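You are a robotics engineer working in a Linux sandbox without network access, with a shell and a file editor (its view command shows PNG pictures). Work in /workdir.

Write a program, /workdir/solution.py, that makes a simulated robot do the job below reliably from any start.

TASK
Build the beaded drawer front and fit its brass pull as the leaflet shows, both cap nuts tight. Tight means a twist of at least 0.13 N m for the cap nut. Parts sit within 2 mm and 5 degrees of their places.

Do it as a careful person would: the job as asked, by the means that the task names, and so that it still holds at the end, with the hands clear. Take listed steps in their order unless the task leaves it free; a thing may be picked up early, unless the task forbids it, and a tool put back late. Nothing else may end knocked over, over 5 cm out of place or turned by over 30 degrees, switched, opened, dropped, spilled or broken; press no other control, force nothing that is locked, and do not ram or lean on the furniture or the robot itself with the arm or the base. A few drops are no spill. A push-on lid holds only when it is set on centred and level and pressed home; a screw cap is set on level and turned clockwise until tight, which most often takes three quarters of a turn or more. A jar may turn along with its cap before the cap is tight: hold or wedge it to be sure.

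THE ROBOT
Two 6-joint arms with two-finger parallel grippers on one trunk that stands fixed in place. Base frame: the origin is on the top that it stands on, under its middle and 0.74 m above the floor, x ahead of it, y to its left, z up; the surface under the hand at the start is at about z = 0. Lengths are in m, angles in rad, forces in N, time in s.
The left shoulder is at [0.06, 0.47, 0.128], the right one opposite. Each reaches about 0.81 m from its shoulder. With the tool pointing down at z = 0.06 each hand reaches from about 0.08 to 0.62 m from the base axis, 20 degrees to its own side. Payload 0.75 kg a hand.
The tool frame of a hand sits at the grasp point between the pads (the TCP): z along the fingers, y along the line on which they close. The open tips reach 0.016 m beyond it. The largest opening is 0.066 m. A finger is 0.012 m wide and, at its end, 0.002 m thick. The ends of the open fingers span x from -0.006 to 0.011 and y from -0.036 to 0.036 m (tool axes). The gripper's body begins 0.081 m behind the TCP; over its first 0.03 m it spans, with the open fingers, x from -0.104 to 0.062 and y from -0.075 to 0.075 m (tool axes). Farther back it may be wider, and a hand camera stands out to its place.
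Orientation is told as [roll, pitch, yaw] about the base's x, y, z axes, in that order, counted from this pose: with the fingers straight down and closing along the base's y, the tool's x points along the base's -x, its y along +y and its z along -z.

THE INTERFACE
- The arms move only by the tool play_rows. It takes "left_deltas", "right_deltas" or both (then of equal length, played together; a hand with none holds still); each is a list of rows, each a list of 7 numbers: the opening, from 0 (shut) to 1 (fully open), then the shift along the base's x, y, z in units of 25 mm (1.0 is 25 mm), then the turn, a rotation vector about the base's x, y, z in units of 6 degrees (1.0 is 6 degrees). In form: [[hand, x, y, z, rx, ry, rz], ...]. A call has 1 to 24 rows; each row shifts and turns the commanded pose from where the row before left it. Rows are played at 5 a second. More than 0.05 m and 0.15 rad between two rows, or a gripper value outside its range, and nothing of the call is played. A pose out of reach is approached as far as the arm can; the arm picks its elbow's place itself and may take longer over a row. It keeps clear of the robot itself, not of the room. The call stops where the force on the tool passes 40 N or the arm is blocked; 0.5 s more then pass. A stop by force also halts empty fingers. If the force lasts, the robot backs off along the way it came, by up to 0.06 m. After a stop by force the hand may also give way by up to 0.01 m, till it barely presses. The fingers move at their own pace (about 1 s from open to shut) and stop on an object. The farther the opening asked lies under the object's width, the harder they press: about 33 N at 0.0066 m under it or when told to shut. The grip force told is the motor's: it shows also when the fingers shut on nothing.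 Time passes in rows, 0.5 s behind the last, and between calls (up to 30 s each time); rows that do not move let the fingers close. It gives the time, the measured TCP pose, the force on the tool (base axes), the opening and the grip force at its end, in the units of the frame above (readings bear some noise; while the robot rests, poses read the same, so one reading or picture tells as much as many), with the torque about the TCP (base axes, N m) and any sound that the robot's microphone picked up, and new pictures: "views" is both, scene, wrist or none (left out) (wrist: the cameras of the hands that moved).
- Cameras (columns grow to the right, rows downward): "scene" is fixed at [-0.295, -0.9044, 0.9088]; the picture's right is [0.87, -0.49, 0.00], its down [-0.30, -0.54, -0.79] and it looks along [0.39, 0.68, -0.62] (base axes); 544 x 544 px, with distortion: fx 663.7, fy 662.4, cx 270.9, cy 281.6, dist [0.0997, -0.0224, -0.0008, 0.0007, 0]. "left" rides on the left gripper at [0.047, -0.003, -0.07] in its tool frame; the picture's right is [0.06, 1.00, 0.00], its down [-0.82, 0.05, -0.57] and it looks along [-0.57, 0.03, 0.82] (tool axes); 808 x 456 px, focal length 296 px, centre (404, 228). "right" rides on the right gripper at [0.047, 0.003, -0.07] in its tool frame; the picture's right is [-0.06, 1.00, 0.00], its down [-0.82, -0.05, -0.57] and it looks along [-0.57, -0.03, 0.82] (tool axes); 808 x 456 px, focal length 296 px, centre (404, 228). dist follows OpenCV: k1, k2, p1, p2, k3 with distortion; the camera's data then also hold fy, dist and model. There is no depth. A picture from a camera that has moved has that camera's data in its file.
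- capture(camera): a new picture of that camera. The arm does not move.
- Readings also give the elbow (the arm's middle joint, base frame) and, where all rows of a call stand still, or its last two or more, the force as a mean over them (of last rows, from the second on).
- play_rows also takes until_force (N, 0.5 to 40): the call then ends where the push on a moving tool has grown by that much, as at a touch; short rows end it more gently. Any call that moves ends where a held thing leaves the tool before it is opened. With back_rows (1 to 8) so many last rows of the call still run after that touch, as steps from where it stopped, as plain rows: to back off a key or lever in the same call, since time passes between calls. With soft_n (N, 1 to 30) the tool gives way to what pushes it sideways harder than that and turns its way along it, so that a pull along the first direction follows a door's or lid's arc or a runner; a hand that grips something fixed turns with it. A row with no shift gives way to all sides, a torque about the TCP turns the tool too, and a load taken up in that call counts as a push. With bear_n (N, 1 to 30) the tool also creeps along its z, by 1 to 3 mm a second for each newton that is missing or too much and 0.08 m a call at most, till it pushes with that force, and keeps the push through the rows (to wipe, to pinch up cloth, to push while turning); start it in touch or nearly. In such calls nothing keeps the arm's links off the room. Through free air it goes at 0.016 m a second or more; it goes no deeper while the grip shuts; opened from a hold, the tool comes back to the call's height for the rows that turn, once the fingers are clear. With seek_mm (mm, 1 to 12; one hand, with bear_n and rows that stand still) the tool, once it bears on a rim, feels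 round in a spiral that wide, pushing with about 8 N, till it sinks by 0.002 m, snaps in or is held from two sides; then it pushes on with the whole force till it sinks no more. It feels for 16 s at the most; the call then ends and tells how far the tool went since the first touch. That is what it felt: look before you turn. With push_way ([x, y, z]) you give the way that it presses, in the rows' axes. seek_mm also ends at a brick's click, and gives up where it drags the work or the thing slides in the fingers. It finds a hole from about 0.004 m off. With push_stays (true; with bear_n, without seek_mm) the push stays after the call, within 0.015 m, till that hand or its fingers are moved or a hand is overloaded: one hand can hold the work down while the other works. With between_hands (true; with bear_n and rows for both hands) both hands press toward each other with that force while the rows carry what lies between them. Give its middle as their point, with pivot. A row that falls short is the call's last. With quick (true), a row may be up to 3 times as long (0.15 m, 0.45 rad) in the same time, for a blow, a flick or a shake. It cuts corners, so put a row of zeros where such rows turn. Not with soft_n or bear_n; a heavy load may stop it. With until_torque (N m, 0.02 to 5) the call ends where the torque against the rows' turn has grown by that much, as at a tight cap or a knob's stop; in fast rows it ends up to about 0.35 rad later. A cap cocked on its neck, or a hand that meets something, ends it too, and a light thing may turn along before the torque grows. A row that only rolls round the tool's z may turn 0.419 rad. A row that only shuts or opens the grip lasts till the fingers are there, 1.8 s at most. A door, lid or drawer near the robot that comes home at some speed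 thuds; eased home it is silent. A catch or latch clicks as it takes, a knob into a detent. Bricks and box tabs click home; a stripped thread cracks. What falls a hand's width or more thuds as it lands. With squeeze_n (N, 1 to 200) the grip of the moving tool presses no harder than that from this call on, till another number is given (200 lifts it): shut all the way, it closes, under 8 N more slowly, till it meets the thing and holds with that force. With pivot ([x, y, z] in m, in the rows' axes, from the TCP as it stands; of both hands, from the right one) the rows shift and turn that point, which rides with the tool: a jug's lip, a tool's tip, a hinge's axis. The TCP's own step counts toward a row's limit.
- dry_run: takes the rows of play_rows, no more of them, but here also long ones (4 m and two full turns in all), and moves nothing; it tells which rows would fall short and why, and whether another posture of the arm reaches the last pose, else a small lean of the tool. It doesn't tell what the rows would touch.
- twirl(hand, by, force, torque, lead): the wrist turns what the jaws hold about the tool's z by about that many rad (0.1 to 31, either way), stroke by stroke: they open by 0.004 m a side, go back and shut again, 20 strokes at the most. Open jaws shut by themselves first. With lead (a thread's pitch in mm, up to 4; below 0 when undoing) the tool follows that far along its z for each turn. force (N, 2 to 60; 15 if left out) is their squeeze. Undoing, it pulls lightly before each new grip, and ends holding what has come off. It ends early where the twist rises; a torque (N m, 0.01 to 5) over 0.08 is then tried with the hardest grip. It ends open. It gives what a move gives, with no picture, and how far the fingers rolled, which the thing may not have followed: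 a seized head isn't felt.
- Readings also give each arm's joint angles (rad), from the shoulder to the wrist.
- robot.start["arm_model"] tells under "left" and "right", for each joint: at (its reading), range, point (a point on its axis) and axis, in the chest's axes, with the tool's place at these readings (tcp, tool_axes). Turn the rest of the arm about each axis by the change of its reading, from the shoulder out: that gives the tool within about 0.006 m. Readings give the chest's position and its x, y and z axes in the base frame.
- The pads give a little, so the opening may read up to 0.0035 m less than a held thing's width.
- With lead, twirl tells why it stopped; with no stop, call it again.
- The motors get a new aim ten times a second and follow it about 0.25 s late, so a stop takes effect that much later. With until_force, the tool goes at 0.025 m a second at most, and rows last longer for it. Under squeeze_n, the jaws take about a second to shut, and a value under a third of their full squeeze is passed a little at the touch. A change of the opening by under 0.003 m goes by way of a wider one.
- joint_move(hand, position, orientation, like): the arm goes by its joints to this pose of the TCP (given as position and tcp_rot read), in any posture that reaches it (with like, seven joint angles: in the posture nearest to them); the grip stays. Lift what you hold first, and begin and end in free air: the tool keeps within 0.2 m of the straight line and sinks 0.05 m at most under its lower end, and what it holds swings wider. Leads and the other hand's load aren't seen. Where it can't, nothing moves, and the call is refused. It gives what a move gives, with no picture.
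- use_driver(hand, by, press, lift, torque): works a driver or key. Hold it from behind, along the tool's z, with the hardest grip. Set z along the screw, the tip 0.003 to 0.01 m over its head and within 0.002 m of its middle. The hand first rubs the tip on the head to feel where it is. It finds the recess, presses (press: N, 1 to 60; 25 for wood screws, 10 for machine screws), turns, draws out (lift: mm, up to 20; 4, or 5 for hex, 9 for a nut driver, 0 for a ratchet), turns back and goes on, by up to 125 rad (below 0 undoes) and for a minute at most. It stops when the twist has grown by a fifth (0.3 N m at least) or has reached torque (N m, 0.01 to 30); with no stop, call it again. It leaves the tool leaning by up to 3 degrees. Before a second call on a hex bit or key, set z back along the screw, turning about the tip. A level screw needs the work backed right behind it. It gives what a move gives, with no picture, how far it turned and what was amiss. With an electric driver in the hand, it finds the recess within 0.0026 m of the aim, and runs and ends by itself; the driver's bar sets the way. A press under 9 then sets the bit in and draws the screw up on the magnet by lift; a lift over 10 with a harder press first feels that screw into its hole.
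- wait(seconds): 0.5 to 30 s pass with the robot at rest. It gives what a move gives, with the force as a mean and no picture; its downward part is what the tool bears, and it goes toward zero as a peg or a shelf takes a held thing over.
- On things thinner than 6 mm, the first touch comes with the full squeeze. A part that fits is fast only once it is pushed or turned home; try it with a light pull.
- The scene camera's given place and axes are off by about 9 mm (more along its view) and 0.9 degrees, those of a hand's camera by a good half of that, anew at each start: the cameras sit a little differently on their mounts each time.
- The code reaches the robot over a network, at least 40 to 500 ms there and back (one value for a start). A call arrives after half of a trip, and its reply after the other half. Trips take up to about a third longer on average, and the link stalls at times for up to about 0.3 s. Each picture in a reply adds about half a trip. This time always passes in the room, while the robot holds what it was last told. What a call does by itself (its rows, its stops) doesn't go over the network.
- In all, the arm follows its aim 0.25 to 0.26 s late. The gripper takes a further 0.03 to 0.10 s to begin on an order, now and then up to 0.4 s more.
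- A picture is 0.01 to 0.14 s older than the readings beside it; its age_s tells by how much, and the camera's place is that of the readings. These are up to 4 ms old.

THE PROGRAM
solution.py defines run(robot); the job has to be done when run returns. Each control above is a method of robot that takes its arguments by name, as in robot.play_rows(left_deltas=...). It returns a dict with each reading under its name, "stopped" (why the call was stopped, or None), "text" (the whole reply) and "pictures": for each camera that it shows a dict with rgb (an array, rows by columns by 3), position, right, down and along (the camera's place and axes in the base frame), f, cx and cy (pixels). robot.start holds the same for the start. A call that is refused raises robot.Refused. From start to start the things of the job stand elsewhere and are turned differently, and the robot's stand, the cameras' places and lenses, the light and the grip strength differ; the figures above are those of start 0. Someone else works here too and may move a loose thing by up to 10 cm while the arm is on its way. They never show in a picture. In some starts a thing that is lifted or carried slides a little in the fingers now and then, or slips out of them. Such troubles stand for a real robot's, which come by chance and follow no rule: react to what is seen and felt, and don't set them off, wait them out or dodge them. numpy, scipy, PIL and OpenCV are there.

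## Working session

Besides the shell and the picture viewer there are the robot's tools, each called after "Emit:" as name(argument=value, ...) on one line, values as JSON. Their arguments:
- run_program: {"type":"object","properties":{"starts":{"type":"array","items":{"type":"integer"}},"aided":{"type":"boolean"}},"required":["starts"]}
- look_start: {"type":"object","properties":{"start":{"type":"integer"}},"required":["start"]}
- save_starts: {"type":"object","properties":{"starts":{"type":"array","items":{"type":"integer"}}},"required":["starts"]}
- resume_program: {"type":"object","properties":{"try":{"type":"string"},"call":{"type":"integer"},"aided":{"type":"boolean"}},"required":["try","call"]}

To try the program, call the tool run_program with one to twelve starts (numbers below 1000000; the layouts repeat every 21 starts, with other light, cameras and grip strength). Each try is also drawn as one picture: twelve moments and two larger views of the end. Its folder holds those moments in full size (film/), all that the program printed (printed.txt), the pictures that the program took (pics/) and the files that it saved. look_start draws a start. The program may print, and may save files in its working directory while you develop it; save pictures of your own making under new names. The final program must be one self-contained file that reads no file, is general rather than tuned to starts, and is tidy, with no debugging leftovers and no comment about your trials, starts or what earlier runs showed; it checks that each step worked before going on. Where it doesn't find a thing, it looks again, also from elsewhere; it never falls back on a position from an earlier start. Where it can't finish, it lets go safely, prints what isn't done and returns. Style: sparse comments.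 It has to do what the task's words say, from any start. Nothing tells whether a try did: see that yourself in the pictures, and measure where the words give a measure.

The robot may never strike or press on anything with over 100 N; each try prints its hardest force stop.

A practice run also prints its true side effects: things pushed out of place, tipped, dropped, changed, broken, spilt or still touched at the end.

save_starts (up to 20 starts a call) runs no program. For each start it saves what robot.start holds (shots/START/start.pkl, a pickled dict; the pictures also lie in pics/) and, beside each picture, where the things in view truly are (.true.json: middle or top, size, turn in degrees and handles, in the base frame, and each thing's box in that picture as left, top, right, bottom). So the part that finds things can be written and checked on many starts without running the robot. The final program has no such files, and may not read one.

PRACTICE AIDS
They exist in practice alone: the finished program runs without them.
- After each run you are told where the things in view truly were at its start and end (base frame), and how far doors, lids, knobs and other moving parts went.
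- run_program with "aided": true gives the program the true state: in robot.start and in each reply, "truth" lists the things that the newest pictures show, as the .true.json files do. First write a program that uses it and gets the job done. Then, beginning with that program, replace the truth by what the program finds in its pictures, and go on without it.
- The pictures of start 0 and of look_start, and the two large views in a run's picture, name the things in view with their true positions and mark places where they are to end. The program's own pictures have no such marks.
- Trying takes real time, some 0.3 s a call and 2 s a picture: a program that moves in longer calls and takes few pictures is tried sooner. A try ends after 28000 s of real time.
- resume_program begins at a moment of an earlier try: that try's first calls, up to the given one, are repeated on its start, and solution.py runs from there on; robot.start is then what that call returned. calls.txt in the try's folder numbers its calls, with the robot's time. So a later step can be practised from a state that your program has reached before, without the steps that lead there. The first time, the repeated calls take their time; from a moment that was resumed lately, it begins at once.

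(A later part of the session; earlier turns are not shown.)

```bash
cd /workdir; wc -l src/*.py dev/*.py dev/*.sh; cat src/a_geom.py
```

```text
  182 src/a_geom.py
  180 src/b_belief.py
  238 src/c_view.py
  247 src/d_world.py
  114 src/e_arm.py
  165 src/f_plan.py
  326 src/g_job.py
   16 dev/an1.py
   53 dev/an2.py
   34 dev/an3.py
   19 dev/an4.py
   30 dev/an5.py
   13 dev/an6.py
   48 dev/an7.py
   16 dev/cal0.py
   26 dev/kin.py
   60 dev/off.py
   24 dev/p7.py
    8 dev/p8.py
   31 dev/probe_base.py
    5 dev/r1.py
   12 dev/r2.py
   14 dev/show.py
   66 dev/tail.py
   61 dev/vis0.py
    2 dev/mk.sh
    4 dev/nt.sh
 1994 total
"""Builds the beaded drawer front and fits its brass pull.

A Kalman filter holds the arms' calibration and the pose of every part; it is fed by fitting
the parts' outlines to the hand cameras' pictures. Each part is looked at, carried, lined up
in view of its place, set down and checked.
"""
import itertools

import cv2
import numpy as np
from scipy.spatial import ConvexHull
from scipy.spatial.transform import Rotation

MM = 1e-3
DOWN = np.diag([-1.0, 1.0, -1.0, 1.0])
norm = np.linalg.norm


# ---------------------------------------------------------------- geometry

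def pose(R=None, p=(0, 0, 0)):
    T = np.eye(4)
    if R is not None:
        T[:3, :3] = R
    T[:3, 3] = p
    return T


def shift(x=0.0, y=0.0, z=0.0):
    return pose(None, (x, y, z))


def turn(axis, angle):
    i, j = (axis + 1) % 3, (axis + 2) % 3
    T = np.zeros((*np.shape(angle), 4, 4))
    T[..., axis, axis] = T[..., 3, 3] = 1
    T[..., i, i] = T[..., j, j] = np.cos(angle)
    T[..., j, i] = np.sin(angle)
    T[..., i, j] = -T[..., j, i]
    return T


def flat(x, y, z, yaw):
    return shift(x, y, z) @ turn(2, yaw)


def yaw_of(T):
    return np.arctan2(T[1, 0], T[0, 0])


def inv(T):
    return pose(T[:3, :3].T, -T[:3, :3].T @ T[:3, 3])


def apply(T, points):
    if T.ndim > 2:
        return points @ np.swapaxes(T[..., :3, :3], -1, -2) + T[..., None, :3, 3]
    return np.asarray(points) @ T[:3, :3].T + T[:3, 3]


def expand(v):
    return pose(cv2.Rodrigues(np.array(v[3:], float))[0], v[:3])


def rotvec(R):
    return Rotation.from_matrix(R[:3, :3]).as_rotvec()


def offset(T):
    return np.r_[T[:3, 3], rotvec(T)]


def adjoint(T):
    R = T[:3, :3]
    return np.block([[R, np.cross(T[:3, 3], R.T).T], [np.zeros((3, 3)), R]])


def spread(*sigma):
    """Covariance of a pose from its standard deviations in mm and mrad."""
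    return np.diag(np.square(np.array(sigma, float) * MM))


def wrap(angle, period=2 * np.pi):
    return (angle + period / 2) % period - period / 2


# ---------------------------------------------------------------- shapes

GROUND, WOOD, DOWEL, BRASS, STEEL, DARK, FINGER, KNUCKLE = range(8)
YELLOWNESS = np.array([0.25, 0.0, 0.45, 0.7, -0.5, -0.5, -0.4, -0.4])


class Solid:
    """A convex body of one material."""

    def __init__(self, points, stuff):
        self.points, self.stuff = np.array(points, float), stuff
        hull = ConvexHull(self.points)
        _, first, face = np.unique(hull.equations.round(5) + 0.0, axis=0,
                                   return_index=True, return_inverse=True)
        face = face.ravel()
        self.planes = hull.equations[first]
        self.edges = np.array([(*np.delete(hull.simplices[i], k), face[i], face[j])
                               for i, near in enumerate(hull.neighbors)
                               for k, j in enumerate(near) if face[i] < face[j]])
        normals = self.planes[self.edges[:, 2:], :3]
        self.sharp = (normals[:, 0] * normals[:, 1]).sum(1) < 0.3
        self.centre = self.points.mean(0)
        self.radius = norm(self.points - self.centre, axis=1).max()

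    def hit(self, eye, rays):
        depth = np.full(len(rays), np.inf)
        to = self.centre - eye
        near = (rays @ to) ** 2 >= (to @ to - self.radius ** 2) * (rays * rays).sum(1)
        if near.any():
            slope = rays[near] @ self.planes[:, :3].T + 1e-12
            t = -(self.planes[:, :3] @ eye + self.planes[:, 3]) / slope
            enter = np.where(slope < 0, t, -np.inf).max(1)
            leave = np.where(slope > 0, t, np.inf).min(1)
            depth[near] = np.where((enter < leave) & (enter > 0), enter, np.inf)
        return depth

    def distance(self, points):
        return (points @ self.planes[:, :3].T + self.planes[:, 3]).max(1)


def block(length, width, low, high, stuff):
    corners = itertools.product((-length / 2, length / 2), (-width / 2, width / 2), (low, high))
    return Solid(np.array(list(corners)) * MM, stuff)


def lathe(profile, stuff, x=0, y=0, sides=16):
    angles = np.arange(sides) * 2 * np.pi / sides
    return Solid([np.array([x + r * np.cos(a), y + r * np.sin(a), z]) * MM
                  for r, z in profile for a in angles], stuff)


def moulding(length):
    arc = [(4.4 * np.cos(a), 17.6 + 4.4 * np.sin(a)) for a in np.radians([0, 25, 50, 75])]
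    half = [(3.0, 0), (4.4, 1.5), *arc, (0, 22)]
    return Solid([np.array([end * length / 2, side * y, z]) * MM
                  for end in (-1, 1) for side in (-1, 1) for y, z in half], BRASS)


class Shape:
    """Solids, and the rims of holes as (x, y, z, radius) in mm; the origin is the bottom's middle."""

    def __init__(self, solids, rims=()):
        self.solids = list(solids)
        self.rims = np.array(rims, float).reshape(-1, 4) * MM
        points = np.vstack([s.points for s in self.solids])
        self.size = np.ptp(points, axis=0)
        self.swell = 1.5 if self.size[1] < 0.01 else 0.3
        self.corners = np.array(list(itertools.product(*zip(points.min(0), points.max(0)))))

    def joined(self, other, T):
        return Shape(self.solids + [Solid(apply(T, s.points), s.stuff) for s in other.solids])


def finger_shape(width):
    wedge = [(x, y, 16) for x in (-2.5, 7.7) for y in (0.1, 0.9)]
    wedge += [(x, y, -55) for x in (-28.4, 21.6) for y in (7.5, 33.4)]
    knuckle = [(25.5 + 8 * np.cos(a), y, -56 + 8 * np.sin(a))
               for a in np.arange(10) * np.pi / 5 for y in (7.5, 26)]
    return Shape(Solid((np.array(points) * MM + (0, width / 2, 0)) * (1, side, 1), stuff)
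                 for points, stuff in ((wedge, FINGER), (knuckle, KNUCKLE)) for side in (-1, 1))


DOWELS = [(a * x, b * y) for x, y in ((70, 70), (130, 50)) for a in (-1, 1) for b in (-1, 1)]
SHAPES = {
    'drawer front': Shape([block(300, 180, 0, 12, WOOD), block(200, 80, 12, 26, DARK)]
                          + [lathe([(3, 26), (3, 62)], STEEL, x) for x in (-48, 48)]
                          + [lathe([(4, 12), (4, 23), (2.5, 26)], DOWEL, x, y, 12) for x, y in DOWELS]),
    'short frame piece': Shape([block(180, 40, 0, 14, DARK)], [(x, 0, 14, 4.5) for x in (-50, 50)]),
    'long frame piece': Shape([block(218, 40, 0, 14, DARK)], [(x, 0, 14, 4.5) for x in (-70, 70)]),
    'long bead': Shape([moulding(218)]),
    'short bead': Shape([moulding(79)]),
    'foot': Shape([block(16, 16, 0, 20, BRASS)], [(0, 0, 20, 3.7)]),
    'pull bar': Shape([block(124, 16, 0, 8, BRASS)], [(x, 0, 8, 3.8) for x in (-48, 48)]),
    'cap nut': Shape([lathe([(10, 0), (10, 11.5), (8, 13), (4, 14)], BRASS, sides=20)]),
}
```

```bash
cd /workdir; cat src/b_belief.py src/c_view.py
```

```text
# ---------------------------------------------------------------- what is known

class Belief:
    """Joint covariance of the errors of all arms and things."""

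    def __init__(self):
        self.P = np.zeros((240, 240))
        self.free = list(range(len(self.P) // 6))
        self.nodes = []

    def enrol(self, node, covariance):
        blocks = [self.free.pop(0) for _ in range(len(covariance) // 6)]
        node.index = np.concatenate([6 * b + np.arange(6) for b in blocks])
        self.nodes.append(node)
        self.loosen(node.index, covariance)

    def forget(self, node):
        self.P[node.index] = self.P[:, node.index] = 0
        self.free += list(node.index[::6] // 6)
        self.nodes.remove(node)

    def loosen(self, index, covariance):
        self.P[np.ix_(index, index)] += covariance

    def rewrite(self, index, rows):
        self.P[index] = rows @ self.P
        self.P[:, index] = self.P @ rows.T

    def relative(self, node, base=None):
        """Pose of a node seen from another, and how its error, in its own axes, follows the state."""
        T, A = node.frame()
        B, C = base.frame() if base else (np.eye(4), 0)
        return inv(B) @ T, adjoint(inv(T)) @ (A - C)

    def update(self, H, noise, information, evidence):
        """Takes in a measurement of H @ error + noise, given in information form."""
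        S = H @ self.P @ H.T + noise
        gain = self.P @ H.T @ np.linalg.inv(S)
        after = np.linalg.inv(np.linalg.inv(S) + information)
        self.P -= gain @ (S - after) @ gain.T
        self.P = (self.P + self.P.T) / 2
        change = gain @ after @ evidence
        for node in self.nodes:
            node.correct(change[node.index])

    def observe(self, H, miss, sigma):
        information = np.diag(1 / np.square(sigma))
        self.update(H, 1e-10 * np.eye(len(H)), information, information @ miss)


class Thing:
    """A rigid thing that lies in the room or rides on a parent."""

    def __init__(self, belief, kind, local, covariance, parent=None):
        self.belief, self.kind, self.local, self.parent = belief, kind, local, parent
        self.shape = SHAPES.get(kind)
        belief.enrol(self, covariance)

    @property
    def pose(self):
        return self.parent.pose @ self.local if self.parent else self.local

    def frame(self):
        B, A = self.parent.frame() if self.parent else (np.eye(4), np.zeros((6, len(self.belief.P))))
        T = B @ self.local
        A[:, self.index] += adjoint(T)
        return T, A

    def correct(self, change):
        self.local = self.local @ expand(change)

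    def loosen(self, *sigma):
        self.belief.loosen(self.index, spread(*sigma))

    def relabel(self, symmetry):
        self.belief.rewrite(self.index, adjoint(inv(symmetry)) @ np.eye(len(self.belief.P))[self.index])
        self.local = self.local @ symmetry

    def attach(self, parent):
        self.local, H = self.belief.relative(self, parent)
        self.belief.rewrite(self.index, H)
        self.parent = parent


class Linkage:
    """An arm's kinematics, with the offsets and the sag that its readings leave out."""

    AXES = (2, 1, 1, 2, 1, 2)
    LOW = np.array([-3.0, -1.55, 0.27, -1.5, 0.35, -2.98])
    HIGH = np.array([3.0, 1.38, 2.8, 1.5, 2.15, 2.98])
    WOBBLE = spread(0.8, 0.8, 0.8, 2.5, 2.5, 3)

    def __init__(self, belief, side, start):
        self.belief, self.side = belief, side
        model = start['arm_model'][side]
        joints = np.array([p for p, a in zip(model['point'], model['axis']) if norm(a) > 0.5])
        self.shoulder = joints[1] + start['chest position']
        self.links = norm(np.diff([joints[1], joints[2], joints[4], model['tcp']], axis=0), axis=1)
        self.error = np.zeros(18)
        covariance = np.diag(np.r_[[0.025] * 6, 0, 0.02, 0.02, 0, 0.02, 0, [0] * 6] ** 2)
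        covariance[12:, 12:] = self.WOBBLE
        belief.enrol(self, covariance)
        self.q = self.solve(self.reading(start))
        self.width = start[side + '_grip_width']
        mount = inv(self.reading(start)) @ camera_pose(start['pictures'][side])
        self.camera = Thing(belief, 'camera', mount, spread(6, 6, 6, 10, 10, 10), self)

    def reading(self, reply):
        R = Rotation.from_euler('xyz', reply[self.side + '_tcp_rot']).as_matrix()
        return pose(R, reply[self.side + '_position']) @ DOWN

    def take(self, reply):
        q = self.solve(self.reading(reply))
        keep = np.exp(-norm(q - self.q) / 1.5)
        wobble = self.index[12:]
        self.belief.rewrite(wobble, keep * np.eye(len(self.belief.P))[wobble])
        self.belief.loosen(wobble, (1 - keep ** 2) * self.WOBBLE)
        self.error[12:] *= keep
        self.q, self.width = q, reply[self.side + '_grip_width']

    def chain(self, q):
        """Tool pose at these joint angles, and each joint's twist about the origin."""
        T, points, axes = shift(*self.shoulder), [], []
        for axis, angle, link in zip(self.AXES, q, (0, *self.links[:2], 0, 0, self.links[2])):
            points.append(T[:3, 3])
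            axes.append(T[:3, axis])
            T = T @ turn(axis, angle) @ shift(z=link)
        return T, np.hstack([np.cross(points, axes), axes]).T

    def solve(self, T):
        """Joint angles for a tool pose, or for a stack of them."""
        upper, fore, hand = self.links
        x, y, z = np.moveaxis(T[..., :3, 3] - hand * T[..., :3, 2] - self.shoulder, -1, 0)
        bend = (x * x + y * y + z * z - upper ** 2 - fore ** 2) / (2 * upper * fore)
        elbow = np.arccos(np.clip(bend, -1, 1))
        lift = np.arctan2(np.hypot(x, y), z) - np.arctan2(fore * np.sin(elbow), upper + fore * np.cos(elbow))
        waist = np.arctan2(y, x)
        W = np.swapaxes(turn(2, waist) @ turn(1, lift + elbow), -1, -2) @ T
        return np.stack([waist, lift, elbow, np.arctan2(W[..., 1, 2], W[..., 0, 2]),
                         np.arccos(np.clip(W[..., 2, 2], -1, 1)), np.arctan2(W[..., 2, 1], -W[..., 2, 0])], -1)

    def levers(self, q):
        T, twists = self.chain(q)
        return twists[2] + twists[3] * T[1, 3] - twists[4] * T[0, 3]

    def slack(self, q):
        return self.error[:6] + self.error[6:12] * self.levers(q)

    def true_pose(self, q):
        return self.chain(q + self.slack(q))[0] @ expand(self.error[12:])

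    def joints_for(self, T):
        q = self.solve(T @ inv(expand(self.error[12:])))
        return q - self.slack(q)

    def leeway(self, T):
        """How far the joint nearest to its limit is from it."""
        q = self.solve(T) - self.slack(self.q)
        return np.minimum(q - self.LOW, self.HIGH - q).min(-1)

    @property
    def pose(self):
        return self.true_pose(self.q)

    def frame(self):
        T, twists = self.chain(self.q + self.slack(self.q))
        T = T @ expand(self.error[12:])
        A = np.zeros((6, len(self.belief.P)))
        A[:, self.index] = np.hstack([twists, twists * self.levers(self.q), adjoint(T)])
        return T, A

    def correct(self, change):
        self.error += change


def camera_pose(picture):
    u, _, v = np.linalg.svd(np.array([picture['right'], picture['down'], picture['along']]).T)
    return pose(u @ v, picture['position'])


# ---------------------------------------------------------------- fitting outlines to a picture

LINEAR = ((np.arange(256) / 255) ** 2.2).astype(np.float32)
NOISE = np.random.default_rng(0).standard_normal((600, 6))
NOISE[0] = 0


def expected_contrast(inside, outside):
    """Weights for the steps in yellowness and in lightness across an edge: with their signs, then without."""
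    if STEEL in (inside, outside) and {inside, outside} <= {STEEL, DARK}:
        return 0, 0, 2.5, 2.0
    if inside == BRASS and outside < BRASS:
        return -1.0, 0, 2.3, 1.0
    step = YELLOWNESS[outside] - YELLOWNESS[inside]
    yellow, light = 3.3 * np.sign(step) * (abs(step) > 0.2), 0.8 * ((inside >= DARK) - (outside >= DARK))
    return yellow, light, 0, 0 if light else 0.7 if yellow else 2.5


CONTRAST = np.array([[expected_contrast(i, o) for o in range(8)] for i in range(8)])


class Fit:
    """seen: edge points in view; support: the share of them that the picture bears out."""

    def __init__(self, step, information=None, evidence=None, seen=0.0, support=0.0, strength=0.0):
        self.step, self.information, self.evidence = step, information, evidence
        self.seen, self.support, self.strength = seen, support, strength
        self.good = seen >= 15 and support > 0.55


class View:
    """One picture of a hand camera. Poses here are in the camera's frame."""

    def __init__(self, picture):
        self.f = picture['f']
        self.centre = np.array([picture['cx'], picture['cy']]) - 0.5
        self.linear = LINEAR[picture['rgb']]
        logs = np.log(cv2.GaussianBlur(self.linear, (0, 0), 0.7) + 0.006)
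        self.light = logs[..., 1].copy()
        self.red, self.yellow = logs[..., 0] - self.light, self.light - logs[..., 2]
        self.features = np.dstack([self.yellow, self.light])
        self.hide([])

    def hide(self, polygons):
        self.hidden = np.ones(self.light.shape, np.uint8)
        self.hidden[1:-1, 1:-1] = 0
        for polygon in polygons:
            cv2.fillConvexPoly(self.hidden, cv2.convexHull(np.int32(np.round(polygon))), 1)
        self.buried = cv2.erode(self.hidden, np.ones((25, 25), np.uint8))
        self.hidden = cv2.dilate(self.hidden, np.ones((3, 3), np.uint8))

    def hide_fingers(self, shape, T):
        rows, columns = self.light.shape
        parts = [self.project(apply(T, s.points)) for s in shape.solids]
        skirts = []
        for wedge, knuckle in zip(parts[:2], parts[2:]):
            border = 0 if knuckle[:, 0].mean() < self.centre[0] else columns
            skirts.append(np.vstack([knuckle, wedge[4:], [(border, 0.78 * rows), (border, rows)]]))
        self.hide(parts + skirts)

    def project(self, points):
        return points[..., :2] / np.maximum(points[..., 2:], 0.005) * self.f + self.centre

    def rays(self, pixels):
        return np.c_[(pixels - self.centre) / self.f, np.ones(len(pixels))]

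    def sample(self, image, pixels, outside=0):
        return cv2.remap(image, np.float32(pixels), None, cv2.INTER_LINEAR,
                         borderMode=cv2.BORDER_CONSTANT, borderValue=outside)

    def cast(self, scene, pixels):
        rays = self.rays(pixels)
        depth, stuff = np.full(len(rays), np.inf), np.full(len(rays), GROUND)
        for shape, T in scene:
            eye, local = inv(T)[:3, 3], rays @ T[:3, :3]
            for solid in shape.solids:
                t = solid.hit(eye, local)
                stuff[t < depth] = solid.stuff
                depth = np.minimum(depth, t)
        return depth, stuff

    def segments(self, shape, T):
        """Silhouettes, creases and rims: their ends, a point on the inner side, material and line number."""
        eye, found = inv(T)[:3, 3], []
        for k, solid in enumerate(shape.solids):
            facing = (solid.planes[:, :3] @ eye + solid.planes[:, 3] > 0)[solid.edges[:, 2:]].sum(1)
            pick = np.flatnonzero((facing == 1) | (facing == 2) & solid.sharp & (solid.stuff < FINGER))
            ends = solid.points[solid.edges[pick, :2]]
            found.append((ends[:, 0], ends[:, 1], np.tile(solid.centre, (len(pick), 1)),
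                          np.full(len(pick), solid.stuff), facing[pick] == 1))
        angles = np.arange(17) * np.pi / 8
        for *centre, radius in shape.rims:
            ring = centre + 1.02 * radius * np.c_[np.cos(angles), np.sin(angles), 0 * angles]
            found.append((ring[:-1], ring[1:], np.tile(centre, (16, 1)),
                          np.full(16, shape.solids[0].stuff), np.zeros(16, bool)))
        return [np.concatenate(column) for column in zip(*found)]

    def edge_points(self, shape, T, scene):
        """Points on the visible edges, with the contrast that each should show."""
        a, b, inner, stuff, outer = self.segments(shape, T)
        A, B = apply(T, a), apply(T, b)
        length = norm(A - B, axis=1) * self.f / np.maximum(0.09, (A[:, 2] + B[:, 2]) / 2)
        along = np.cumsum(length)
        marks = np.arange(0.5, along[-1], 2.0)
        line = np.searchsorted(along, marks)
        points = b[line] + (a - b)[line] * ((along[line] - marks) / length[line])[:, None]
        P = apply(T, points)
        pixels = self.project(P)
        shown = (P[:, 2] > 0.03) & np.all(abs(pixels - self.centre) < self.centre + 20, axis=1)
        if shown.any():
            shown[shown] = self.sample(self.buried, pixels[None, shown])[0] == 0
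        long = (norm(a - b, axis=1) > 0.04)[line]
        keep = np.concatenate([group[::1 + len(group) // 220]
                               for group in (np.flatnonzero(shown & long), np.flatnonzero(shown & ~long))])
        points, P, pixels, line = points[keep], P[keep], pixels[keep], line[keep]
        normal = np.cross(A, B)
        normal = (normal * -np.sign((normal * apply(T, inner)).sum(1, keepdims=True)))[line, :2]
        normal /= norm(normal, axis=1, keepdims=True) + 1e-12
        offsets = np.concatenate([pixels, pixels + 2.5 * normal, pixels - 2.5 * normal])
        depth, seen = (v.reshape(3, -1) for v in self.cast([(shape, T), *scene], offsets))
        inside, outside = stuff[line], seen[1]
        contrast = CONTRAST[inside, outside]
        strong = outer[line] & (contrast[:, :2] != 0).any(1)
        ok = (depth[0] > P[:, 2] - 1.2 * MM) & (seen[2] == inside)
        ok &= (inside != KNUCKLE) & (outside < FINGER) & (strong | (inside != FINGER))
        return points[ok], normal[ok], contrast[ok], line[ok], strong[ok]

    def motion(self, points, normal, T):
        P = apply(T, points)
        g = self.f / P[:, 2:] * np.c_[normal, -(normal * P[:, :2]).sum(1) / P[:, 2]] @ T[:3, :3]
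        return self.project(P), np.c_[g, np.cross(points, g)]

    def profiles(self, pixels, normal, contrast, reach):
        """Edge strength at each half pixel from -reach to reach along the normals."""
        t = np.arange(-2 * reach - 3, 2 * reach + 4) / 2
        grid = pixels[:, None] + normal[:, None] * t[:, None]
        values, hidden = self.sample(self.features, grid), self.sample(self.hidden, grid, 1) > 0
        step = values[:, 6:] - values[:, :-6]
        strength = (step * contrast[:, None, :2] + abs(step) * contrast[:, None, 2:]).sum(2)
        hidden = hidden[:, 6:] | hidden[:, :-6]
        return np.where(hidden, 0, strength), hidden

    def locate(self, pixels, normal, at):
        """Refines edge positions on the linear colours, where blur is even on both sides."""
        t = np.arange(-4, 5) / 2
        for _ in range(2):
            colour = self.sample(self.linear, pixels[:, None] + normal[:, None] * (at[:, None] + t)[..., None])
            low, high = colour[:, 0], colour[:, -1]
            weight = (high - low) / (high + low + 0.01) ** 2
            rise = ((colour - low[:, None]) * weight[:, None]).sum(2)
            share = np.clip(rise / (rise[:, -1:] + 1e-9), 0, 1)
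            at = at + np.clip(2.25 - share.sum(1) / 2, -1, 1)
        return at

    def looks(self, pixels, normal):
        """How sharp each edge is, unlike grain or shade, and how much yellower its inner side is."""
        across = self.sample(self.features, pixels[:, None] + normal[:, None] * np.arange(-8, 6)[:, None])
        bend = abs(across[:, 6:] - 2 * across[:, 4:-2] + across[:, 2:-4]) @ (1, 4)
        inner = across[:, :8] - across[:, 10:13].mean(1, keepdims=True)
        gain = (inner[..., 0] + 0.3 * np.maximum(inner[..., 1], 0)).max(1)
        return np.tanh(bend[:, 1:].max(1)), np.tanh(5 * np.maximum(gain, 0))

    def search(self, edges, T, step, S, scale):
        """Best of many poses drawn from the prior, in ever smaller clouds."""
        points, normal, contrast, _, strong = edges
        pixels, J = self.motion(points, normal, T @ expand(step))
        root, stiffness = np.linalg.cholesky(S), np.linalg.inv(S)
        sway = np.sqrt(np.mean(np.square(J @ root).sum(1))) * scale
        reach = int(np.clip(3.5 * sway + 2, 4, 60))
        strength, hidden = self.profiles(pixels, normal, contrast, reach)
        votes = np.float32(np.where(hidden, 0.2, np.tanh(strength)))
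        weight = np.where(strong, 1, 0.5) * min(1, 80 / len(points))
        move = np.zeros(6)
        while True:
            span = 2 * int(sway / 2) + 1
            soft = cv2.blur(cv2.dilate(votes, np.ones((1, span), np.uint8)), (span, 1))
            tries = move + 1.2 * scale * NOISE @ root.T
            at = np.clip(np.rint(2 * (tries @ J.T + reach)).astype(int), 0, 4 * reach)
            total = step + tries
            score = soft[np.arange(len(points)), at] @ weight - 0.5 * (total @ stiffness * total).sum(1)
            move = tries[score.argmax()]
            sway, scale = sway / 2, scale / 2
            if sway < 0.6:
                return step + move

    def covers(self, shape, T):
        """How well a pose is shown: the share of it in view, over its distance."""
        P = apply(T, np.linspace(shape.corners, shape.corners[::-1], 7).reshape(-1, 3))
        shown = (self.sample(self.hidden, self.project(P)[None], 1)[0] == 0) & (P[:, 2] > 0.03)
        return shown.mean() / norm(T[:3, 3]) if norm(T[:3, 3]) < 0.6 else 0.0

    def best_fit(self, shape, T, S, scene, tries, starts=()):
        starts = [*starts, *NOISE[:tries] @ np.linalg.cholesky(S).T]
        return max((self.fit(shape, T, S, scene, start) for start in starts),
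                   key=lambda fit: fit.strength * min(fit.seen, 40))

    def fit(self, shape, T, S, scene, step):
        """Most likely correction of the pose T, whose error has the covariance S."""
        stiffness = np.linalg.inv(S)
        for scale in (1.0, 0.4, None):
            edges = self.edge_points(shape, T @ expand(step), scene)
            if len(edges[0]) < 10:
                return Fit(step)
            if scale:
                step = self.search(edges, T, step, S, scale)
        points, normal, contrast, line, strong = edges
        rows = np.arange(len(points))
        for tolerance in (2.0, 1.2, 0.8):
            pixels, J = self.motion(points, normal, T @ expand(step))
            strength, hidden = self.profiles(pixels, normal, contrast, 4)
            t = np.arange(-8, 9) / 2
            peak = (strength / (1 + (t / (2 * tolerance)) ** 2)).argmax(1)
            visible = ~hidden[:, 5:12].any(1)
            found = visible & (strength[rows, peak] > 0.35)
            miss = self.locate(pixels, normal, t[peak])
            # the last unknown is how far blur and glare make the outline swell
            J = np.c_[J, strong]
            prior = np.zeros((7, 7))
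            prior[:6, :6], prior[6, 6] = stiffness, 1 / shape.swell ** 2
            variance = (0.5 ** 2 + np.bincount(line, found)[line] * 0.25 ** 2) * np.where(strong, 1, 3)
            change = np.zeros(7)
            for _ in range(3):
                weight = found / variance / (1 + ((miss - J @ change) / tolerance) ** 2) ** 2
                information = J.T @ (J * weight[:, None])
                change = np.linalg.solve(information + prior, J.T @ (weight * miss) - prior @ np.r_[step, 0])
            step = step + change[:6]
        swell = information[6, 6] + prior[6, 6]
        information = information[:6, :6] - np.outer(information[:6, 6], information[6, :6]) / swell
        crisp, golden = self.looks(pixels + normal * (J @ change)[:, None], normal)
        agree = found & (abs(miss - J @ change) < 1.5) & ((crisp > 0.45) | ~strong)
        count = visible * np.where(strong, 1, 0.3)
        share = count / max(count.sum(), 1)
        merit = agree * np.tanh(strength[rows, peak])
        if shape.solids[0].stuff == BRASS:
            merit = np.where(strong, crisp * golden * (0.6 + 0.4 * agree), merit)
        return Fit(step, information, (information + stiffness) @ step, count.sum(), share @ agree, share @ merit)
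```

```bash
cd /workdir; cat src/d_world.py
```

```text
# ---------------------------------------------------------------- finding and following things

FRONT = 'drawer front'
NEEDED = {'short frame piece': 2, 'long frame piece': 2, 'long bead': 2, 'short bead': 2,
          'foot': 2, 'pull bar': 1, 'cap nut': 2}
JITTER = spread(0.1, 0.1, 0.1, 0.5, 0.5, 0.5)
TRUNK = 0.04
CELL, CORNER, CELLS = 1.5 * MM, np.array([-0.12, -0.66]), (620, 880)


def opened(mask, radius):
    """The part of a map's mask that discs of this radius cover."""
    core = cv2.distanceTransform(np.uint8(mask), cv2.DIST_L2, 3) * CELL > radius
    return cv2.distanceTransform(np.uint8(~core), cv2.DIST_L2, 3) * CELL < radius + 2 * CELL


def footprint(points):
    return cv2.convexHull(np.int32(np.round((points[:, :2] - CORNER) / CELL)))


class Plan:
    """A picture laid onto a map of the table."""

    def __init__(self, view):
        C = inv(view.pose) @ shift(*CORNER, 0.012)
        K = np.array([[view.f, 0, view.centre[0]], [0, view.f, view.centre[1]], [0, 0, 1]])
        H = K @ np.c_[C[:3, :2] * CELL, C[:3, 3]]
        rows, columns = np.indices(view.light.shape)
        rays = view.rays(np.c_[columns.ravel(), rows.ravel()]) @ view.pose[2, :3]
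        usable = (view.hidden == 0) & (rays.reshape(rows.shape) < -0.55)
        layers = np.dstack([view.yellow, view.light, view.red, np.float32(usable)])
        layers = cv2.warpPerspective(layers, H, CELLS, flags=cv2.INTER_LINEAR | cv2.WARP_INVERSE_MAP)
        ahead = H[2, 0] * np.arange(CELLS[0]) + H[2, 1] * np.arange(CELLS[1])[:, None] + H[2, 2] > 0.03
        self.shown = (layers[..., 3] > 0.99) & ahead
        bright = np.percentile(view.light[usable][::7], 70)
        warm = usable & (view.light > bright - 0.7)
        warm &= view.yellow > np.percentile(view.yellow[warm][::7], 85) - 0.6
        self.yellow = layers[..., 0] - np.percentile(view.yellow[warm][::7], 70)
        self.light = layers[..., 1] - bright
        red = layers[..., 2] - np.median(view.red[warm][::7])
        self.wood = self.shown & (self.yellow > -0.58) & (self.light > -1.5) & (red > -0.4)
        self.glare = self.shown & (layers[..., 1] > -0.05)

    def masks(self, stuff):
        if stuff == BRASS:
            return [self.yellow > level for level in np.arange(-0.45, 0.75, 0.1)]
        dark = [self.light < -d for d in (0.9, 1.4, 1.9)] + [self.yellow < -d for d in (0.5, 0.65)]
        return dark + [mask & ~opened(mask & self.shown, 0.031) for mask in dark[1::2]]

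    def patches(self, stuff):
        """Boxes round the patches of this material that lie among wood: x, y, length, width, yaw."""
        for mask in self.masks(stuff):
            for contour in cv2.findContours(np.uint8(mask & self.shown), cv2.RETR_LIST, cv2.CHAIN_APPROX_SIMPLE)[0]:
                area = -cv2.contourArea(contour, True)
                if area * CELL ** 2 < (9 * MM) ** 2:
                    continue
                middle, (a, b), angle = cv2.minAreaRect(contour)
                corners = cv2.boxPoints((middle, (a + 6, b + 6), angle))
                around = np.linspace(corners, np.roll(corners, 1, axis=0), 8).reshape(-1, 2)
                i, j = np.clip(around, 0, np.array(CELLS) - 1).astype(int).T
                if area > 0.55 * a * b and (self.wood | self.glare)[j, i].sum() > max(6, 0.6 * self.shown[j, i].sum()):
                    yield (*(CORNER + CELL * np.array(middle)), (max(a, b) + 1) * CELL, (min(a, b) + 1) * CELL,
                           np.radians(angle + 90 * (b > a)))

    def guesses(self, kinds):
        """Poses that the patches suggest, as (whole, kind, x, y, yaw); a cut patch may be either end."""
        patches = {}
        for kind in kinds:
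            body = SHAPES[kind].solids[kind == FRONT]
            length, width, height = np.ptp(body.points, axis=0)
            if body.stuff not in patches:
                patches[body.stuff] = list(self.patches(body.stuff))
            for x, y, a, b, yaw in patches[body.stuff]:
                if 0.7 * width - 2 * MM < b < 1.15 * width + height and a < 1.08 * length + height:
                    if a > 0.88 * length - 3 * MM:
                        yield True, kind, x, y, yaw
                    elif a > max(0.45 * length, 0.045):
                        for reach in ((length - a) / 2, (a - length) / 2):
                            yield False, kind, x + reach * np.cos(yaw), y + reach * np.sin(yaw), yaw


def resting(kind):
    """Likely height of a loose thing's bottom, and the doubt about it in mm."""
    return (0, 0.2) if kind == FRONT else (0.012, 3) if kind == 'pull bar' else (0.004, 3)


def overlap(shape, T, other, U):
    boxes = [((P[0, 3] / MM, P[1, 3] / MM), tuple(s.size[:2] / MM), np.degrees(yaw_of(P)))
             for s, P in ((shape, T), (other, U))]
    return cv2.rotatedRectangleIntersection(*boxes)[0] != cv2.INTERSECT_NONE


_OFFERS = []


class World:
    def __init__(self):
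        self.belief = Belief()
        self.things = []
        self.front, self.needed = None, dict(NEEDED)
        self.clear = np.zeros(CELLS[::-1], np.uint8)
        self.heights = np.zeros(CELLS[::-1])

    def add(self, kind, T, sigma):
        thing = Thing(self.belief, kind, T, spread(sigma, sigma, resting(kind)[1], 1, 1, 20 * sigma))
        self.things.append(thing)
        return thing

    def remove(self, thing):
        self.things.remove(thing)
        self.belief.forget(thing)

    def merge(self, part, local):
        self.front.shape = self.front.shape.joined(part.shape, local)
        self.needed[part.kind] -= 1
        self.remove(part)

    def open_view(self, arm):
        """The arm's newest picture, with the camera's mount calibrated on the fingers."""
        view, fingers = View(arm.reply['pictures'][arm.side]), finger_shape(arm.width)
        T, H = self.belief.relative(arm, arm.camera)
        S = H @ self.belief.P @ H.T + 4 * JITTER
        held = [(t.shape, T @ t.local) for t in self.things if t.parent is arm]
        fit = view.best_fit(fingers, T, S, held, 16 if S[0, 0] > (2 * MM) ** 2 else 1)
        if fit.support > 0.6 and fit.seen > 30:
            self.belief.update(H, 4 * JITTER, fit.information, fit.evidence)
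        view.hide_fingers(fingers, inv(arm.camera.local))
        view.arm, view.reply, view.pose = arm, arm.reply, arm.camera.pose
        return view

    def scene(self, view, without=None):
        back = inv(view.pose)
        return [(t.shape, back @ t.pose) for t in self.things if t is not without]

    def follow(self, view, thing, tries=1, starts=()):
        """Fits a thing where it is expected, and learns from the fit if the picture bears it out."""
        T, H = self.belief.relative(thing, view.arm.camera)
        if not view.covers(thing.shape, T):
            return Fit(np.zeros(6))
        S = H @ self.belief.P @ H.T + JITTER
        fit = view.best_fit(thing.shape, T, S, self.scene(view, thing), tries, starts)
        if fit.good:
            self.belief.update(H, JITTER, fit.information, fit.evidence)
            view.pose = view.arm.camera.pose
        return fit

    def sighting(self, view):
        """The drawer front in a view whose camera may be far from where it is read: score and pose in the view."""
        best, back = (0, None), inv(view.pose)
        shape = self.front.shape if self.front else SHAPES[FRONT]
        for _, _, x, y, yaw in distinct(Plan(view).guesses([FRONT])):
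            T = back @ flat(x, y, 0, yaw)
            fit = view.best_fit(shape, T, spread(8, 8, 12, 40, 40, 40), [], 4)
            if fit.seen > 80 and fit.support > 0.7 and fit.seen * fit.strength ** 4 > best[0]:
                best = fit.seen * fit.strength ** 4, T @ expand(fit.step)
        return best

    def register(self, view, T):
        """Ties the drawer front to where a view shows it."""
        T = view.pose @ T
        if self.front is None:
            self.front = self.add(FRONT, flat(*T[:2, 3], 0, yaw_of(T)), 40)
        change = inv(self.front.pose) @ T
        if change[0, 0] < 0:
            change = change @ turn(2, np.pi)
        return self.follow(view, self.front, 1, [offset(change)]).good

    def calibrate(self, views):
        """Ties one arm's views to the drawer front, beginning with the one that shows it best."""
        arm, sightings = views[0].arm, [self.sighting(view) for view in views]
        order = sorted(range(len(views)), key=lambda k: -sightings[k][0])
        found = sightings[order[0]][0] > 0
        for k in order if found else ():
            view, T = views[k], sightings[k][1]
            arm.take(view.reply)
            view.pose = arm.camera.pose
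            if k == order[0]:
                found = self.register(view, T)
            else:
                self.follow(view, self.front, 3)
        for view in views:
            arm.take(view.reply)
            view.pose = arm.camera.pose
        arm.take(arm.reply)
        return found

    def rate(self, views, kind, x, y, yaw):
        """Fits a guess in the views that show it best; gives its mean strength and its pose."""
        z, doubt = resting(kind)
        shape, T = SHAPES[kind], flat(x, y, z, yaw)
        P, noise = spread(3, 3, doubt, 1, 1, 400 if kind == 'foot' else 30), spread(2, 2, 2, 4, 4, 4)
        cover = [view.covers(shape, inv(view.pose) @ T) for view in views]
        fits = []
        for k in np.argsort(cover)[::-1][:4]:
            if cover[k] < 0.5 * max(cover) or not cover[k]:
                break
            tries = 1 if any(f.good for f in fits) else 5 if kind == 'foot' else 2
            fit = views[k].best_fit(shape, inv(views[k].pose) @ T, P + noise, self.scene(views[k]), tries)
            if fit.good:
                gain = P @ np.linalg.inv(P + noise)
                after = np.linalg.inv(np.linalg.inv(P + noise) + fit.information)
                T, P = T @ expand(gain @ fit.step), P - gain @ (P + noise - after) @ gain.T
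            if fit.seen > 10:
                fits.append(fit)
                if not any(f.good for f in fits) and len(fits) > 1:
                    break
        if not fits:
            return 0.0, T
        return np.average([f.strength for f in fits], weights=[f.seen for f in fits]), T

    def missing(self):
        return [kind for kind, count in self.needed.items() if sum(t.kind == kind for t in self.things) < count]

    def occupied(self, kind, T):
        return any(overlap(SHAPES[kind], T, t.shape, t.pose) for t in self.things if t.parent is None)

    def discover(self, views):
        """Adds the missing parts that these views show, and maps the bare wood."""
        guesses = []
        for view in views:
            plan = Plan(view)
            guesses += plan.guesses(self.missing())
            self.clear |= opened(plan.wood, 0.012) & plan.wood
        for whole in (True, False):
            offers = [(*self.rate(views, kind, x, y, yaw), kind)
                      for _, kind, x, y, yaw in distinct(g for g in guesses if g[0] == whole)
                      if kind in self.missing() and np.hypot(x, abs(y) - 0.47) < 0.74 and x < 0.7
                      and not self.occupied(kind, flat(x, y, 0, yaw))]
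            _OFFERS.extend(offers)
            for strength, T, kind in sorted(offers, key=lambda offer: (0.5 - offer[0]) * max(SHAPES[offer[2]].size[0], 0.02)):
                if strength > 0.6 and kind in self.missing() and not self.occupied(kind, T):
                    self.add(kind, flat(*T[:3, 3], yaw_of(T)), 3).strength = strength
        for thing in self.things:
            hull = footprint(apply(thing.pose, thing.shape.corners))
            cv2.polylines(cv2.fillConvexPoly(self.clear, hull, 1), [hull], True, 1, 14)
        self.heights = np.minimum(0.27, 1.8 * CELL * cv2.distanceTransform(1 - self.clear, cv2.DIST_L2, 3))
        cv2.circle(self.heights, np.int32(-CORNER / CELL).tolist(), int(TRUNK / CELL), 0.5, -1)


def distinct(guesses):
    kept = []
    for guess in guesses:
        if not any(g[1] == guess[1] and np.hypot(g[2] - guess[2], g[3] - guess[3]) < 7 * MM for g in kept):
            kept.append(guess)
    return kept
```

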